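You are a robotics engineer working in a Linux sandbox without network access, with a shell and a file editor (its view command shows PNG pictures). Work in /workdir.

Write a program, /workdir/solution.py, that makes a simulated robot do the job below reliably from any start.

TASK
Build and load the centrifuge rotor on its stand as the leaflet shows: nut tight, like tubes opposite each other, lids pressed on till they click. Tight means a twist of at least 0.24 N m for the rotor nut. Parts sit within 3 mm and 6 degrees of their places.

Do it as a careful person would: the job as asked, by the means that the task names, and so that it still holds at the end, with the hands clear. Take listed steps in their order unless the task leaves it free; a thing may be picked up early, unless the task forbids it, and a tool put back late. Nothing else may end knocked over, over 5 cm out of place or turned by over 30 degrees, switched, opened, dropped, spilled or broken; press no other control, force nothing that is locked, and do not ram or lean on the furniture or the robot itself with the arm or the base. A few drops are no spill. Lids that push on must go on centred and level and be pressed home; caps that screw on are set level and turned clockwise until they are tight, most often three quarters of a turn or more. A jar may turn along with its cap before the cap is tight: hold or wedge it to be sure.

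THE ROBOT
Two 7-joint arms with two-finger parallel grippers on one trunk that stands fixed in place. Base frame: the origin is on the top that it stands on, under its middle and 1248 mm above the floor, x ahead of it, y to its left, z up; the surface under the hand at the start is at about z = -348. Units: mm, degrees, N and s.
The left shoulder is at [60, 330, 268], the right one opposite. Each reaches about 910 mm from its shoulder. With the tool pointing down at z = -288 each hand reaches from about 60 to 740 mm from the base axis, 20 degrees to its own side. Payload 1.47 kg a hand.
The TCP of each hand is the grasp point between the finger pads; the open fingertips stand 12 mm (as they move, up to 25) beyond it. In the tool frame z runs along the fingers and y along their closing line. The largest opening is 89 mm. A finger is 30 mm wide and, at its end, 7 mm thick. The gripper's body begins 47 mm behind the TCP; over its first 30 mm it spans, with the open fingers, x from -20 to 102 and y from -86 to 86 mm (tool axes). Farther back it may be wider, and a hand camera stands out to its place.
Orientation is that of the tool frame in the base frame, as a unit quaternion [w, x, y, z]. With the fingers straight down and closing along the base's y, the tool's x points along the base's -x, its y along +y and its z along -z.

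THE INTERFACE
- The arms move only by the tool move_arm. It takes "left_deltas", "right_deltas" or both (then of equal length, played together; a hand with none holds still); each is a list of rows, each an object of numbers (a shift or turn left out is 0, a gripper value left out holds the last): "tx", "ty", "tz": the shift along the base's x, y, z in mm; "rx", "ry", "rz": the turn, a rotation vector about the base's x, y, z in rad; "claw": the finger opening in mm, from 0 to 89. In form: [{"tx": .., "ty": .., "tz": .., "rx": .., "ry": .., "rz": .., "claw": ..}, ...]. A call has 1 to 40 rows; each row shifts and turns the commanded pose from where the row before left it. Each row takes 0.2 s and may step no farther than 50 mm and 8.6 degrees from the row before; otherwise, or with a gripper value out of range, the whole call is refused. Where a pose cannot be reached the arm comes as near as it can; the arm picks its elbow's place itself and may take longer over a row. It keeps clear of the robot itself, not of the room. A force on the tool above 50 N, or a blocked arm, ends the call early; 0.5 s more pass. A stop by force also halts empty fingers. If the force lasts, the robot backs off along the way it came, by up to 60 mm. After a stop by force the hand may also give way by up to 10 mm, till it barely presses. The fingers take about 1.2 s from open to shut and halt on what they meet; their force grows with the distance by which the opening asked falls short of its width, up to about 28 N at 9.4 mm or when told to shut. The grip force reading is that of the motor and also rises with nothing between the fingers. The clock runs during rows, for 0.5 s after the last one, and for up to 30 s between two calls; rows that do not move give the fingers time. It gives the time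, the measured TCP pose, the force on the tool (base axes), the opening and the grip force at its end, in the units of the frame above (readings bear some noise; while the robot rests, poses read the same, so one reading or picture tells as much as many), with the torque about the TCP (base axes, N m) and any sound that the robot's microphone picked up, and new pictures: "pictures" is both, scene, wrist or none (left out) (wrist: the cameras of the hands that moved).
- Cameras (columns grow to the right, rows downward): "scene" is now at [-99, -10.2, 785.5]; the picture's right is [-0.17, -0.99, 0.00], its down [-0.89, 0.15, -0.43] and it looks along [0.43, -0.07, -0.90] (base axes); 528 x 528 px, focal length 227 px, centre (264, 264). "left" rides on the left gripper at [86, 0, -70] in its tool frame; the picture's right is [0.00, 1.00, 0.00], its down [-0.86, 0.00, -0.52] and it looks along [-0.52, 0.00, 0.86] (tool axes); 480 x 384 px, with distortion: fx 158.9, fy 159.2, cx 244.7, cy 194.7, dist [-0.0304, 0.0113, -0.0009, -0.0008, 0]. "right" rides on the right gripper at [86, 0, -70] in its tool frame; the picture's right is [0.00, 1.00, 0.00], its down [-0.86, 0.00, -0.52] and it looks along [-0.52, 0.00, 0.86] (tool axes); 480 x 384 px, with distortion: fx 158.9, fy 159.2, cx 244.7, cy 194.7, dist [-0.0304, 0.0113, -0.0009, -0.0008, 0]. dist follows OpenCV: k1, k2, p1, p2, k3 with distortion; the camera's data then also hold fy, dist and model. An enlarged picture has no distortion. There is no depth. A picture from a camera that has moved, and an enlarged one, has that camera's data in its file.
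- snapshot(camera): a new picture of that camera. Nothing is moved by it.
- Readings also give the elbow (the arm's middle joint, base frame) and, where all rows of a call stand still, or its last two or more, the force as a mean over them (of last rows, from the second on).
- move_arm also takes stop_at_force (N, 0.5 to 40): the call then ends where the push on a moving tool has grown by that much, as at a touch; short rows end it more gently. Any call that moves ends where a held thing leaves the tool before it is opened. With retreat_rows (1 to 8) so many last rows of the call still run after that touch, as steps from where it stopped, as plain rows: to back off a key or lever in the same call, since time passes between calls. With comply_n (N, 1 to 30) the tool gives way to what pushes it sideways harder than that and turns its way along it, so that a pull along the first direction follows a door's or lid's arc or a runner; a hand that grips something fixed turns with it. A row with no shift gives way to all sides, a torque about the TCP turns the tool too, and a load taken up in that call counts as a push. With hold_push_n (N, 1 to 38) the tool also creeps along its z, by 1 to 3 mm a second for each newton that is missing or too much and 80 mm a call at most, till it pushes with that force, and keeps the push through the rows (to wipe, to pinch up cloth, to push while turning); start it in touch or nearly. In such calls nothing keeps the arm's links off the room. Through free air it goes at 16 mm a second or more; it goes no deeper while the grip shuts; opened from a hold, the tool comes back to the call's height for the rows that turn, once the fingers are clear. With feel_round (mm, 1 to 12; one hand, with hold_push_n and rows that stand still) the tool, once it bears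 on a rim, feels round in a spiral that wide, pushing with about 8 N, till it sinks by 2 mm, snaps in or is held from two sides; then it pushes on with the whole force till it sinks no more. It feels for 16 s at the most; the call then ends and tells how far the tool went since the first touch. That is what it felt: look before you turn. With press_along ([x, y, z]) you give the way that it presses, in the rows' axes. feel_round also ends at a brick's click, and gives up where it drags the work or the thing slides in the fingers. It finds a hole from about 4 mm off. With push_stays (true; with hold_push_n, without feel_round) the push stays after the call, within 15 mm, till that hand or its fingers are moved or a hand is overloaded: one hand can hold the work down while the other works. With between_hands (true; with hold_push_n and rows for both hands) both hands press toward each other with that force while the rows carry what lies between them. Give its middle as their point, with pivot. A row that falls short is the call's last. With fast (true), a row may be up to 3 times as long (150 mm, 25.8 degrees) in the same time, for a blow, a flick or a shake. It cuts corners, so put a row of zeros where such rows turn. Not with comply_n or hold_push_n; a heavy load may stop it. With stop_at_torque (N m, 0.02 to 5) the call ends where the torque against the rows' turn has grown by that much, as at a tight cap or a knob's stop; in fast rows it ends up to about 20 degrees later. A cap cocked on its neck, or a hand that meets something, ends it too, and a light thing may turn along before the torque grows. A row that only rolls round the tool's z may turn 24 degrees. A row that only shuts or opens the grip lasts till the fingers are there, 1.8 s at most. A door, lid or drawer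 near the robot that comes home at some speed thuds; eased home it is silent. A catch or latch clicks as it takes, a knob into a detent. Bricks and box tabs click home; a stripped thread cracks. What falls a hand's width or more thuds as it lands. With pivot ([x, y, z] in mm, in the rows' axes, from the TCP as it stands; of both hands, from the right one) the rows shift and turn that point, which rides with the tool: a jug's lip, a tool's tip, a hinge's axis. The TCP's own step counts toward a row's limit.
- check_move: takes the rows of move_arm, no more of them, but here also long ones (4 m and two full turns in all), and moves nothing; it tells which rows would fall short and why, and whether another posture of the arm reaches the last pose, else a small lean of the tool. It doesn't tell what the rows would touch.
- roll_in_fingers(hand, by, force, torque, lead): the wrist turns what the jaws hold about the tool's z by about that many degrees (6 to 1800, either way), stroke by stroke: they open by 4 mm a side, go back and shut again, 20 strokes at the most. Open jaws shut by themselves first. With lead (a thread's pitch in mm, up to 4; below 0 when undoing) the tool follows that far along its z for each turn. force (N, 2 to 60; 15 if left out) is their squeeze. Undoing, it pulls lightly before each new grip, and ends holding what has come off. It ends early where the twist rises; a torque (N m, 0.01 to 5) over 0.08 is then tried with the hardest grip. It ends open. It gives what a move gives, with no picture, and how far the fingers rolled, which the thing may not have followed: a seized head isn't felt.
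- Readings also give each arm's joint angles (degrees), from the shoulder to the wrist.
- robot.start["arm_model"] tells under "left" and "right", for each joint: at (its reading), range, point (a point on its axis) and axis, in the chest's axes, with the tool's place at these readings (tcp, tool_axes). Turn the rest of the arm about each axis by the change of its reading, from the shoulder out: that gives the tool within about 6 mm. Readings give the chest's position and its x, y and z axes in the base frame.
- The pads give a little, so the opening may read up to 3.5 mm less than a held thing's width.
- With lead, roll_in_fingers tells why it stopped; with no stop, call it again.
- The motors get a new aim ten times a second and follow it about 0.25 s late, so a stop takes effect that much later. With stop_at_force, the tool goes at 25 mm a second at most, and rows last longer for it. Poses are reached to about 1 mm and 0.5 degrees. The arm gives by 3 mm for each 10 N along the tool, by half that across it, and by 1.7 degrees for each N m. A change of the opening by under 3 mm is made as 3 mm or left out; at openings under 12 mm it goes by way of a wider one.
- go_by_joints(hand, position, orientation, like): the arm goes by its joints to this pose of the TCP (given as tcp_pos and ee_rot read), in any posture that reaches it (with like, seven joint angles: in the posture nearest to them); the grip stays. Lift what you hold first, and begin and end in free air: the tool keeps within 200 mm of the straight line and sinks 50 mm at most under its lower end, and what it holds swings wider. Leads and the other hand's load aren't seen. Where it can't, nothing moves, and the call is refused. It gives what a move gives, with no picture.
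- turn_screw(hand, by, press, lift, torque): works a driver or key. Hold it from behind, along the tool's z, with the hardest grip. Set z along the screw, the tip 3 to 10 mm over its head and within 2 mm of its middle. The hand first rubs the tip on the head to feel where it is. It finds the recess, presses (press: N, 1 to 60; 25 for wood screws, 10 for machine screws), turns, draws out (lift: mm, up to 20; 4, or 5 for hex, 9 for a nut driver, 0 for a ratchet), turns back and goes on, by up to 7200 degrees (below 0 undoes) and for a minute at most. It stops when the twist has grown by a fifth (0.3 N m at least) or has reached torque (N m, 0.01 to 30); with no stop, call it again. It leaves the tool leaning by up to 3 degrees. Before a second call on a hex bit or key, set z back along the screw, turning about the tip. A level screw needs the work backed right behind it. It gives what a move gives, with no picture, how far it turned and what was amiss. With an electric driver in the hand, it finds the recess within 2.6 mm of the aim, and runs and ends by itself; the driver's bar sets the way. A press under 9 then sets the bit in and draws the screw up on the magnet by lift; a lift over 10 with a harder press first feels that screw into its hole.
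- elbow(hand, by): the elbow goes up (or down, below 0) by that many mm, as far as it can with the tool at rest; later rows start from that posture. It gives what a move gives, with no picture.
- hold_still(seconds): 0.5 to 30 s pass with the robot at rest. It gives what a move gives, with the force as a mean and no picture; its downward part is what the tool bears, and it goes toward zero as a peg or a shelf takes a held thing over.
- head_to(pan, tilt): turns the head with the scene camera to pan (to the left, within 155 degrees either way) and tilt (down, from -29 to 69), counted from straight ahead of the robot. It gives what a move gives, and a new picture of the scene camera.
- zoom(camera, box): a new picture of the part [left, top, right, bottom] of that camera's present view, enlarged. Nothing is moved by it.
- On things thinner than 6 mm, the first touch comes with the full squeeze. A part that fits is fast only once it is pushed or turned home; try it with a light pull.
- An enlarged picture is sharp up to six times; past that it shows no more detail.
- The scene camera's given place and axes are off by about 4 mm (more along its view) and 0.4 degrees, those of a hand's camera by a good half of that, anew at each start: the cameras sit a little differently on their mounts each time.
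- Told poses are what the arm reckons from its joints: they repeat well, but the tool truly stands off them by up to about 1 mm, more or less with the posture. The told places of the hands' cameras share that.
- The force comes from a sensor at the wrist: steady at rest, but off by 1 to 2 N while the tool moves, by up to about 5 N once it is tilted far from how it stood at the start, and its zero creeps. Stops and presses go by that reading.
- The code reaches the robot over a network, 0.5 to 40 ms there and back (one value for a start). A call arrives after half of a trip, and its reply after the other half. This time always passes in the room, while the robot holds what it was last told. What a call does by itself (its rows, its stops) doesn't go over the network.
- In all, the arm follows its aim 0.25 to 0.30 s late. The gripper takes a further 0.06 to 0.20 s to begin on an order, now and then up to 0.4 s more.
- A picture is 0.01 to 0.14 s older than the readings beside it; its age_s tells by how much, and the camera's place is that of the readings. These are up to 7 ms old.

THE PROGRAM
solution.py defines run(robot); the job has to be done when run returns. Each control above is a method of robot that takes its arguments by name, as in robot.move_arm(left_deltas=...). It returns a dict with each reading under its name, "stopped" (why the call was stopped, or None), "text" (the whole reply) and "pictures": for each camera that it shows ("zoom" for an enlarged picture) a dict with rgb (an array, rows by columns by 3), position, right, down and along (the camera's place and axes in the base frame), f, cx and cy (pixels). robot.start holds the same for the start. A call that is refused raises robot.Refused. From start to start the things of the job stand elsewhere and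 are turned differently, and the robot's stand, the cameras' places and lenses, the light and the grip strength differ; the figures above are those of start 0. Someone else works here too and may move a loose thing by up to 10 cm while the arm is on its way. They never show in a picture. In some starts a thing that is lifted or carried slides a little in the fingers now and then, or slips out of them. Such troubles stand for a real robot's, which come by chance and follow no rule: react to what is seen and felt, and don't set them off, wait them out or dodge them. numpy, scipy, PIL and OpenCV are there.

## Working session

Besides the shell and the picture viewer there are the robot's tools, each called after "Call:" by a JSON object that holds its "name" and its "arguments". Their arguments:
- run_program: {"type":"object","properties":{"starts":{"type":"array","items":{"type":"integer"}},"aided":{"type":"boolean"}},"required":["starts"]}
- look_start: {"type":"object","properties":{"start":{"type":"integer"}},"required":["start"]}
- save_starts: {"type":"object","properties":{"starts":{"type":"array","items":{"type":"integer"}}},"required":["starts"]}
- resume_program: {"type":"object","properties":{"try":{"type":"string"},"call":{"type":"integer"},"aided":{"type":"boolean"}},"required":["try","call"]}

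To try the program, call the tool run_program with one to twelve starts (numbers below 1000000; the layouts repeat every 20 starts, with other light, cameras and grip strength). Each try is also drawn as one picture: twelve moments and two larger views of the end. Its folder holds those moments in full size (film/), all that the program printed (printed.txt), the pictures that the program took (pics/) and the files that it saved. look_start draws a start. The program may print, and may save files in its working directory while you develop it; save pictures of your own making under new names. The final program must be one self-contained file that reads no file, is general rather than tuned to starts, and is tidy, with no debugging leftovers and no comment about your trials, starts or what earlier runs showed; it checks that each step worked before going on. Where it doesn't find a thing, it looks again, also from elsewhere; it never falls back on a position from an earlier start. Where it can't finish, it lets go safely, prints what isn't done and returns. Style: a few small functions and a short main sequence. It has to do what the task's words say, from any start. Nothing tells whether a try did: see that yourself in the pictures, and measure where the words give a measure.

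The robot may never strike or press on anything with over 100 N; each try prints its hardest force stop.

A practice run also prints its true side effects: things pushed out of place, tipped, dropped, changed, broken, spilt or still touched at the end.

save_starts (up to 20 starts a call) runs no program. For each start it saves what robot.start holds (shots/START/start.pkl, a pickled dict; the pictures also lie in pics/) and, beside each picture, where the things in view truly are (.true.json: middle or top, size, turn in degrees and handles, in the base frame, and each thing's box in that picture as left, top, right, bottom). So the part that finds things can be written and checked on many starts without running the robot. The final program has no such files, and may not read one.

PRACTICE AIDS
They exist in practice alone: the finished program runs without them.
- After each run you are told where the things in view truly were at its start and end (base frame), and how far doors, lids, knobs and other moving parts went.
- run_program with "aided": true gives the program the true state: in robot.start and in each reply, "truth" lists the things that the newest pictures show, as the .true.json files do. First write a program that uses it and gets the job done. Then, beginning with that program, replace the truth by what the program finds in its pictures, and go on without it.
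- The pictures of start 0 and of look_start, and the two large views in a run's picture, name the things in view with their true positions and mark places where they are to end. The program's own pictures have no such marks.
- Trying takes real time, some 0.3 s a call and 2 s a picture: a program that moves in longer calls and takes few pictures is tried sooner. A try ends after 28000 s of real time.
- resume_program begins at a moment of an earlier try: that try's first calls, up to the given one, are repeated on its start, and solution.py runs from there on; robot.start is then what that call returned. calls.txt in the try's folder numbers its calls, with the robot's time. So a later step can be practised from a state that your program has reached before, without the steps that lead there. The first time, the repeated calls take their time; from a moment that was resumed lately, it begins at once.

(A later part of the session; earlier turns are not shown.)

View /workdir/view/m.png

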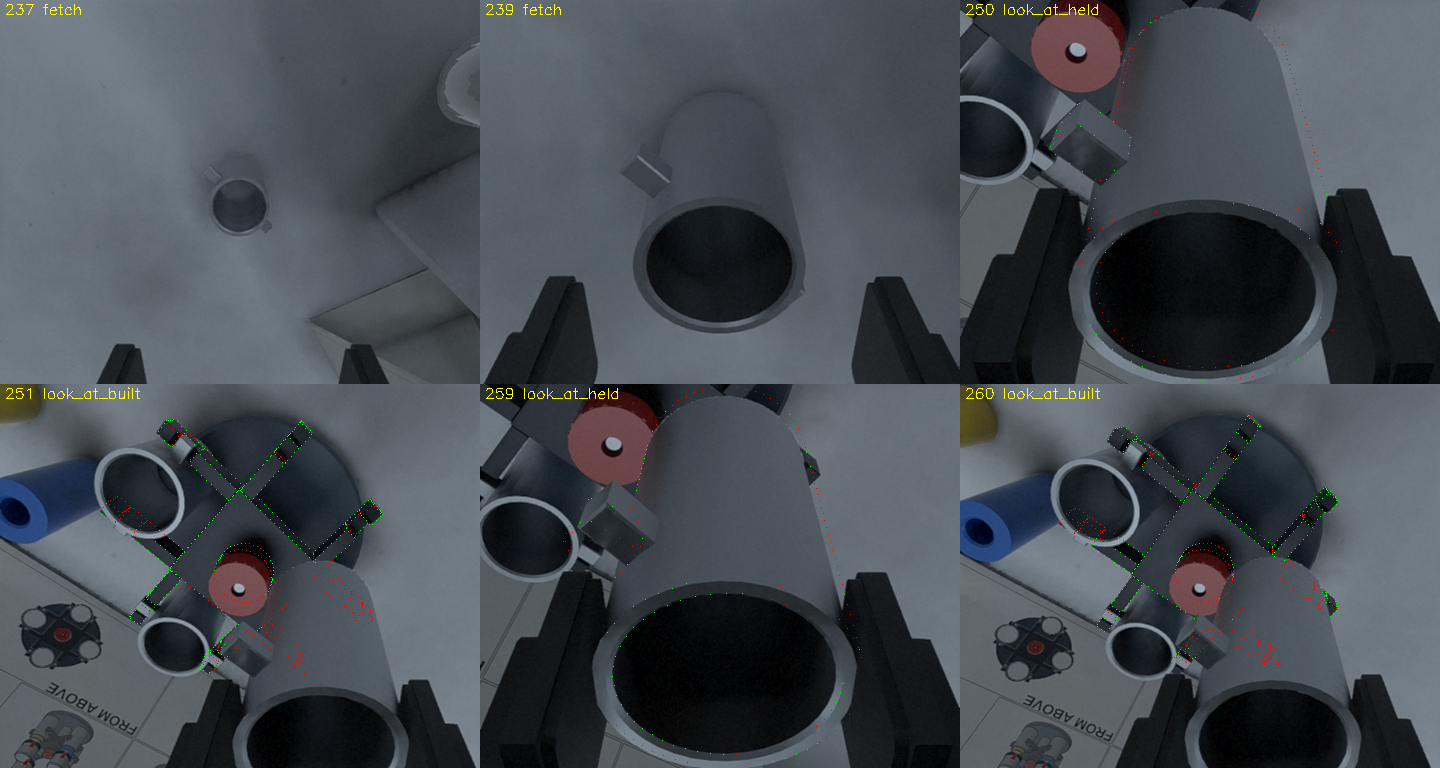

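```bash
cd /workdir && ls && wc -l src/*.py && cat src/a_geometry.py src/b_view.py
```

```text
base.py
build.py
core.py
dev
dl.py
kin.py
meas.py
mk.sh
mont.py
pics
runs
shots
show.py
solution.py
src
start0
t_big.py
t_cal.py
t_cal2.py
t_close.py
t_col.py
t_det.py
t_det2.py
t_dims.py
t_edge.py
t_obs.py
t_plan.py
t_scene.py
view
   68 src/a_geometry.py
  346 src/b_view.py
  266 src/d_arm.py
  164 src/e_bench.py
  233 src/f_job.py
 1077 total
"""Builds and loads the swing-out centrifuge rotor: yoke, nut, buckets, adapters, tubes, lids.

Lengths are in mm. Poses are 4 x 4 matrices in the base frame. A part's frame has its origin in
the middle of the part's foot and its z along the part's axis.
"""
from dataclasses import dataclass
from functools import cache
from itertools import product

import cv2
import numpy as np
from scipy.ndimage import gaussian_filter1d, maximum_filter, maximum_filter1d
from scipy.optimize import least_squares
from scipy.spatial.transform import Rotation

X, Y, Z = np.eye(3)


class Setback(Exception):
    """A step did not work out; it may be tried again."""


# ---------------------------------------------------------------- poses

def frame(rotation=np.eye(3), position=(0, 0, 0)):
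    pose = np.eye(4)
    pose[:3, :3], pose[:3, 3] = rotation, position
    return pose


def shift(x=0, y=0, z=0):
    return frame(position=(x, y, z))


def turn(axis, degrees):
    return frame(Rotation.from_rotvec(np.asarray(axis) * degrees, degrees=True).as_matrix())


def twist(values):
    """The pose made of a shift (three values) and a rotation vector in degrees (three more)."""
    return frame(Rotation.from_rotvec(values[3:], degrees=True).as_matrix(), values[:3])


def pointing_down(yaw, lean=0):
    """Tool axes with the camera toward `yaw`, leaning about the closing line."""
    return turn(Z, yaw) @ turn(X, 180) @ turn(Y, lean)


def apply(pose, points):
    return np.asarray(points, float) @ pose[:3, :3].T + pose[:3, 3]


def at(pose, position):
    return frame(pose[:3, :3], position)


def angle(a, b):
    return np.degrees(np.arccos(np.clip(a @ b, -1, 1)))


def apart(a, b):
    """Distance between two poses as seen from above."""
    return np.linalg.norm(a[:2, 3] - b[:2, 3])


inverse = np.linalg.inv


# ---------------------------------------------------------------- the parts' shapes

def cylinder(radius, foot, top):
    return np.array([-radius, -radius, foot, radius, radius, top, 1.0])


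def block(xs, ys, zs):
    return np.array([min(xs), min(ys), min(zs), max(xs), max(ys), max(zs), 0.0])


def yoke_solids():
    prongs = [((s * a, s * b), (t * 26.5, t * 35), (0, top))
              for s in (-1, 1) for t in (-1, 1) for a, b, top in ((36, 65.5, 16), (65.5, 77.5, 8), (77.5, 87, 16))]
    return [block((-36, 36), (-36, 36), (0, 16)), cylinder(18, 16, 28),
            *(block(x, y, z) for x, y, z in prongs), *(block(y, x, z) for x, y, z in prongs)]


def finger_solids(opening):
    tip, pad = finger_reach(opening), opening / 2
    fingers = [block((-17, 17), (s * (pad - 1), s * (pad + thick)), (-50, tip - back))
               for s in (-1, 1) for thick, back in ((9, -1), (17, 8), (48, 38))]
    return [*fingers, block((-30, 30), (-55, 55), (-150, -46))]


@dataclass(eq=False)
class Shape:
    """A kind of part: what it looks like and how it is held.

    `rings` are further edges and `paint` circles of the part's colour, each as (radius, height).
    `hold` is the height of the fingertips in a grip and `width` the opening there.
    """
    name: str
    height: float
    radius: float
    solids: list
    clear: list = ()
    rings: list = ()
    colour: str = ""
    paint: list = ()
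    symmetry: float = 0
    width: float = 0
    hold: float = 0


STAND = Shape("stand", 128, 85, [cylinder(85, 0, 12.7), cylinder(16, 13, 84), block((-7, 7), (-7, 7), (84, 104)),
                                 cylinder(4, 110, 126.7)], rings=[(3, 128)], colour="dark", paint=[(70, 13)], symmetry=90)
YOKE = Shape("yoke", 28, 94, yoke_solids(), colour="dark", paint=[(33, 16), (14, 28)], symmetry=90, width=72, hold=3)
NUT = Shape("nut", 20, 17, [cylinder(17, 4, 20)], rings=[(4.2, 20)], colour="red", paint=[(14, 20)], width=34, hold=4)
BUCKET = Shape("bucket", 88, 24, [cylinder(24, 3, 88), *(block((-4, 4), (24 * s, 36 * s), (64, 72)) for s in (-1, 1))],
               rings=[(20.7, 87.5)], colour="dark", paint=[(18, 88)], symmetry=180, width=48, hold=74.5)
SLIM_ADAPTER = Shape("slim adapter", 96, 20, [cylinder(20, 0, 96)], rings=[(10.2, 96), (8.7, 94.5)],
                     colour="blue", paint=[(17, 96)], width=40, hold=86.5)
WIDE_ADAPTER = Shape("wide adapter", 96, 20, [cylinder(20, 0, 96)], rings=[(16.2, 96), (14.7, 94.5)],
                     colour="yellow", paint=[(18, 96)], width=40, hold=86.5)
SLIM_TUBE = Shape("slim tube", 119, 11, [cylinder(11, 108.5, 117.7)], clear=[cylinder(8, 55, 108)], rings=[(10, 119)],
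                  colour="blue", paint=[(9, 119), (3, 119)], width=22, hold=103)
WIDE_TUBE = Shape("wide tube", 115, 17, [cylinder(17, 104.3, 113.7)], clear=[cylinder(14, 0.8, 104)], rings=[(16, 115)],
                  colour="yellow", paint=[(15, 115), (6, 115)], width=34, hold=99)
LID = Shape("lid", 53, 27, [cylinder(27, 0, 8.8)], clear=[cylinder(25.5, 8.8, 50)], rings=[(22.4, 8.8), (23, 53)],
            colour="teal", paint=[(27, 5)], width=51, hold=28)
KIT = {YOKE: 1, NUT: 1, BUCKET: 4, SLIM_ADAPTER: 2, WIDE_ADAPTER: 2, SLIM_TUBE: 2, WIDE_TUBE: 2, LID: 4}
LIKELY = 0.25
RACK_FLOOR = 5


@dataclass(eq=False)
class Part:
    """A shape at a pose, and how well a picture bore it out."""
    shape: Shape
    pose: np.ndarray
    rating: float = 0

    def middle(self):
        return apply(self.pose, self.shape.height / 2 * Z)

    def posts(self):
        """Upright cylinders (x, y, radius, top) that cover the part."""
        found, slant = [], np.hypot(*self.pose[:2, 2])
        for solid in (*self.shape.solids, *self.shape.clear):
            middle, half = (solid[3:5] + solid[:2]) / 2, (solid[3:5] - solid[:2]) / 2
            radius = half[0] if solid[6] else np.hypot(*half)
            for height in np.linspace(solid[5], solid[2], 5):
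                x, y, z = apply(self.pose, [*middle, height])
                found.append((x, y, radius, z + radius * slant))
        return found[::5] if self.pose[2, 2] > 0.99 else found


def line(start, end, spacing=3):
    start, end = np.array(start, float), np.array(end, float)
    count = int(np.linalg.norm(end - start) / spacing) + 1
    points = start + (np.arange(count)[:, None] + 0.5) / count * (end - start)
    return np.hstack([points, np.tile((end - start) / np.linalg.norm(end - start), (count, 1))])


def ring(radius, height):
    a = np.linspace(0, 2 * np.pi, int(np.clip(2.5 * radius, 20, 100)), endpoint=False)
    return np.column_stack([radius * np.cos(a), radius * np.sin(a), height + 0 * a, -np.sin(a), np.cos(a), 0 * a])


@cache
def creases(shape):
    """Points (and directions) along the edges that don't depend on where the shape is seen from."""
    found = [ring(*r) for r in shape.rings]
    for solid in (*shape.solids, *shape.clear):
        if solid[6]:
            found += [ring(solid[3], solid[2]), ring(solid[3], solid[5])]
        else:
            corners = list(product(*solid[:6].reshape(2, 3).T))
            found += [line(corners[i], corners[i | bit], 4) for i in range(8) for bit in (1, 2, 4) if not i & bit]
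    return np.vstack(found)


def outline(shape, eye):
    """All edges of a shape as seen from `eye`, in the shape's frame."""
    found, bearing = [creases(shape)], np.arctan2(eye[1], eye[0])
    for solid in (*shape.solids, *shape.clear):
        radius = solid[3]
        if solid[6] and np.hypot(*eye[:2]) > radius:
            for a in bearing + np.arccos(radius / np.hypot(*eye[:2])) * np.array([-1, 1]):
                x, y = radius * np.cos(a), radius * np.sin(a)
                found.append(line((x, y, solid[2]), (x, y, solid[5])))
    return np.vstack(found)


def hidden(points, eye, solids):
    """Which points have one of the solids between them and the eye."""
    if not len(solids):
        return np.zeros(len(points), bool)
    solids, way = np.array(solids)[:, None], eye - points
    way = way / np.linalg.norm(way, axis=1, keepdims=True) + 1e-9
    a, b = (solids[..., :3] - points) / way, (solids[..., 3:6] - points) / way
    enter, leave = np.minimum(a, b).max(2).clip(0), np.maximum(a, b).min(2)
    flat = (way[:, :2] ** 2).sum(1)
    nearest = -(points[:, :2] * way[:, :2]).sum(1) / flat
    half = np.sqrt((nearest ** 2 - ((points[:, :2] ** 2).sum(1) - solids[..., 3] ** 2) / flat).clip(0))
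    half = np.where(solids[..., 6], half, np.inf)
    return (np.minimum(leave, nearest + half) - np.maximum(enter, nearest - half) > 1).any(0)


# ---------------------------------------------------------------- pictures

def camera_pose(picture):
    return frame(np.column_stack([picture[name] for name in ("right", "down", "along")]), picture["position"])


def zoom_box(camera, lens, size, point, radius):
    """The part of a camera's view that shows what lies within `radius` of the point."""
    (f, cx, cy), (x, y, z) = lens, apply(inverse(camera), point)
    half = np.array(size) / size[1] * np.clip(f * radius / z, size[1] / 12, size[1] / 2)
    middle = np.clip([cx + f * x / z, cy + f * y / z], half, size - half)
    return [*(middle - half).tolist(), *(middle + half).tolist()]


def sample(image, pixels):
    pixels = pixels.astype(np.float32)
    return cv2.remap(image, pixels[..., 0], pixels[..., 1], cv2.INTER_LINEAR, borderMode=cv2.BORDER_REPLICATE)


def ramp(value, none, full):
    return ((value - none) / (full - none)).clip(0, 1)


def colour_maps(tone):
    """How far each pixel has each of the parts' colours, taking the picture's bright half as white."""
    light = tone.mean(2)
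    r, g, b = np.moveaxis(tone - np.median(tone[light > np.median(light)], axis=0), 2, 0)
    grey = ramp(np.abs(b - g), 0.3, 0.2) * ramp(np.abs(r - g), 0.35, 0.25)
    return {"red": ramp(r - g, 0.25, 0.45) * ramp(g - b, 0.45, 0.3), "blue": ramp(b - g, 0.22, 0.36),
            "yellow": ramp(g - b, 0.35, 0.55), "teal": ramp(g - r - np.abs(b - g), 0.04, 0.16),
            "dark": ramp(g, -0.35, -0.7) * grey}


class View:
    """An undistorted picture, its camera, and the solids known to stand in the line of sight."""

    def __init__(self, picture, correction=np.eye(4)):
        self.told = camera_pose(picture)
        self.pose = self.told @ correction
        self.f, self.centre = picture["f"], np.array([picture["cx"], picture["cy"]]) - 0.5
        self.size = np.array(picture["rgb"].shape[1::-1])
        self.tone = cv2.GaussianBlur(picture["rgb"].astype(np.float32), (0, 0), 0.8)
        steps = np.linalg.norm(self.tone[:, 2:] - self.tone[:, :-2], axis=2) / 2
        self.noise = max(0.45, 1.3 * np.median(steps))
        self.colours, self.blockers = colour_maps(np.log(self.tone + 12)), []

    def project(self, points):
        local = apply(inverse(self.pose), points)
        return self.centre + self.f * local[..., :2] / local[..., 2:].clip(1)

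    def within(self, pixels):
        return ((pixels > 3) & (pixels < self.size - 4)).all(-1)

    def shows(self, points):
        seen = self.within(self.project(points))
        for pose, solids in self.blockers:
            back = inverse(pose)
            seen &= ~hidden(apply(back, points), apply(back, self.pose[:3, 3]), solids)
        return seen

    def edges(self, shape, pose):
        """The visible edge points of a shape at a pose, their pixels and the edges' normals there."""
        eye = apply(inverse(pose), self.pose[:3, 3])
        edges = outline(shape, eye)
        edges = edges[~hidden(edges[:, :3], eye, shape.solids)]
        edges = edges[self.shows(apply(pose, edges[:, :3]))]
        points = apply(pose, edges[:, :3])
        pixels = self.project(points)
        along = self.project(apply(pose, edges[:, :3] + 0.1 * edges[:, 3:])) - pixels
        return points, pixels, along[:, ::-1] * [1, -1] / (np.linalg.norm(along, axis=1, keepdims=True) + 1e-9)

    def contrast(self, pixels, normals, reach):
        """Edge strength at each pixel offset from -reach to reach along the normals."""
        lines = pixels[:, None] + np.arange(-reach - 1, reach + 2)[:, None] * normals[:, None]
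        along = (normals[:, ::-1] * [1, -1])[:, None]
        tone = sum(sample(self.tone, lines + k * along) for k in (-2, 0, 2)) / 3
        return np.linalg.norm(tone[:, 2:] - tone[:, :-2], axis=2) / 2

    def ridges(self, pixels, normals, reach):
        """As `contrast`, but from 0 to 1 and only where the strength peaks."""
        strength = self.contrast(pixels, normals, reach + 3)
        peak = (strength[:, 3:-3] - (strength[:, :-6] + strength[:, 6:]) / 4 - 0.5 * self.noise).clip(0)
        return peak / (peak + 1.5 * self.noise) * (strength[:, 3:-3] / maximum_filter1d(strength + 1e-9, 3)[:, 3:-3]) ** 2

    def offsets(self, pixels, normals):
        """How far along the normals the nearest real edges lie, and how much to trust each."""
        strength = self.contrast(pixels, normals, 3)
        before, here, after = strength[:, :-2], strength[:, 1:-1], strength[:, 2:]
        trust = ((here >= before) & (here > after)) * (1 - 1.5 * self.noise / (here + 1e-9)).clip(0)
        fine = np.arange(-2, 3) + (after - before) / (4 * here - 2 * before - 2 * after).clip(1e-9)
        best = np.arange(len(pixels)), (trust / (1 + fine ** 2)).argmax(1)
        return fine[best].clip(-3, 3), trust[best]

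    def support(self, shape, pose):
        """The share of a shape's visible edges that the picture bears out, and their number."""
        _, pixels, normals = self.edges(shape, pose)
        if len(pixels) < 12:
            return 0, 0
        offsets, trust = self.offsets(pixels, normals)
        return (trust * np.exp(-offsets ** 2 / 2)).mean(), len(pixels)

    def fit(self, shape, pose, spread, pivot=None):
        """Moves a shape onto its edges in the picture.

        `spread` bounds the search: three shifts and three turns, in the axes of the frame `pivot`.
        """
        pivot = shift(*pose[:3, 3]) if pivot is None else pivot
        spread, moved = np.array(spread, float), np.zeros(6)

        def placed(values):
            return pivot @ twist(values * spread) @ inverse(pivot) @ pose

        for scale in (1, 0.3, 0, 0, 0):
            now = placed(moved)
            points, pixels, normals = self.edges(shape, now)
            if len(points) < 12:
                break
            nudged = [apply(placed(moved + 0.01 * unit) @ inverse(now), points) for unit in np.eye(6)]
            rates = np.array([((self.project(p) - pixels) * normals).sum(1) / 0.01 for p in nudged])
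            if scale:
                moved += scale * self.search(pixels, normals, scale * rates)
            else:
                offsets, trust = self.offsets(pixels, normals)
                weighted = rates * trust / (1 + (offsets / 0.7) ** 2)
                moved += np.linalg.solve(weighted @ rates.T + 4 * np.eye(6), weighted @ offsets - 4 * moved)
        return placed(moved)

    def search(self, pixels, normals, rates):
        """The mix of motions (each from -1 to 1) that brings the most points onto edges."""
        reach = int(min(np.linalg.norm(rates, axis=0).max() * 1.3, 90)) + 3
        ridges, rows = self.ridges(pixels, normals, reach), np.arange(len(pixels))
        random = np.random.default_rng(0)
        best, width = np.zeros((1, 6)), 1
        for slack in (1 + reach // 14, 1 + reach // 28, 1, 0):
            eased = gaussian_filter1d(maximum_filter1d(ridges, 2 * slack + 1), 0.5 + slack / 2)
            tries = np.vstack([best, best[np.arange(1500) % len(best)] + random.uniform(-width, width, (1500, 6))])
            tries *= np.abs(rates).max(1) > 1e-6
            scores = eased[rows, (tries @ rates + reach + 0.5).astype(int).clip(0, 2 * reach)].mean(1)
            best, width = tries[np.argsort(0.02 * (tries ** 2).sum(1) - scores)[:20]], width * 0.3
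        return best[0]

    def best_turn(self, shape, pose):
        """The pose, turned about its axis to where the edges fit best."""
        def evidence(turned):
            share, count = self.support(shape, turned)
            return (share - 0.15) * count
        return max((pose @ turn(Z, a) for a in np.arange(0, shape.symmetry, 2.5)), key=evidence)


    def painted(self, shape, pose):
        """The share of a shape's paint that has its colour in the picture; less if much is out of sight."""
        points = np.vstack([ring(*circle)[:, :3] for circle in shape.paint])
        points = apply(pose, points[~hidden(points, apply(inverse(pose), self.pose[:3, 3]), shape.solids)])
        seen = self.shows(points)
        if not seen.any():
            return 0
        return sample(self.colours[shape.colour], self.project(points[seen])[None]).mean() * ramp(seen.mean(), 0, 0.8)

    def spots(self, shape, foot):
        """Places where the colours suggest that the shape stands with its foot at that z, best first."""
        radius, height = shape.paint[0]
        depth = (foot + height - self.pose[2, 3]) / self.pose[2, 2]
        cell = max(radius / 8, depth * self.size[0] / self.f / 500)
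        ground = cell * np.mgrid[-200:200, -200:200].T + apply(self.pose, depth * Z)[:2]
        ground = np.dstack([ground, np.full(ground.shape[:2], foot + height)])
        pixels = self.project(ground)
        colour = sample(self.colours[shape.colour], pixels) * self.within(pixels)
        distance = np.hypot(*np.mgrid[-20:21, -20:21])
        inner, outer = (np.abs(distance - r / cell) < 0.8 for r in (radius, 1.4 * radius + 4))
        match = cv2.filter2D(colour, -1, inner / inner.sum() - outer / outer.sum())
        peaks = (match > (0.1 if shape is LID else 0.35)) & (match == maximum_filter(match, 9))
        order = np.argsort(-match[peaks] * self.shows(ground[peaks]))[:KIT.get(shape, 1) + 3]
        return [Part(shape, shift(*place[:2], foot), rating)
                for place, rating in zip(ground[peaks][order], match[peaks][order])]

    def rated(self, shape, pose):
        return Part(shape, pose, self.support(shape, pose)[0] * self.painted(shape, pose))

    def settle(self, shape, pose):
        """The best fit of a shape near a pose, whichever way it is turned about its axis."""
        if shape is YOKE:
            fits = [self.fit(shape, pose @ turn(Z, a), (7, 7, 1, 0, 0, 10)) for a in range(0, 90, 15)]
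            return self.rated(shape, max(fits, key=lambda fit: self.support(shape, fit)))
        part = self.rated(shape, self.fit(shape, pose, (6, 6, 1, 0, 0, 0)))
        if shape.symmetry and part.rating > LIKELY:
            return self.rated(shape, self.fit(shape, self.best_turn(shape, part.pose), (1, 1, 1, 0, 0, 2)))
        return part

    def covers(self, part, other):
        """Whether `other` appears where the picture is already explained by `part`."""
        eye, back = self.pose[:3, 3], inverse(part.pose)
        beyond = eye + 3 * (apply(other.pose, other.shape.paint[0][1] * Z) - eye)
        return (part.shape.colour == other.shape.colour
                and hidden(apply(back, [beyond]), apply(back, eye), part.shape.solids)[0])

    def refutes(self, part, others):
        """Whether the picture has a clear view of the part's place and shows no such part there."""
        eye, paint = self.pose[:3, 3], apply(part.pose, ring(*part.shape.paint[0])[:, :3])
        way = eye - part.middle()
        if not self.shows(paint).all() or part.shape is LID and angle(way / np.linalg.norm(way), Z) < 25:
            return False
        for other in others:
            back = inverse(other.pose)
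            if other is not part and hidden(apply(back, paint), apply(back, eye), other.shape.solids).any():
                return False
        return self.rated(part.shape, self.fit(part.shape, part.pose, (5, 5, 1, 0, 0, 4))).rating < 0.6 * LIKELY
```

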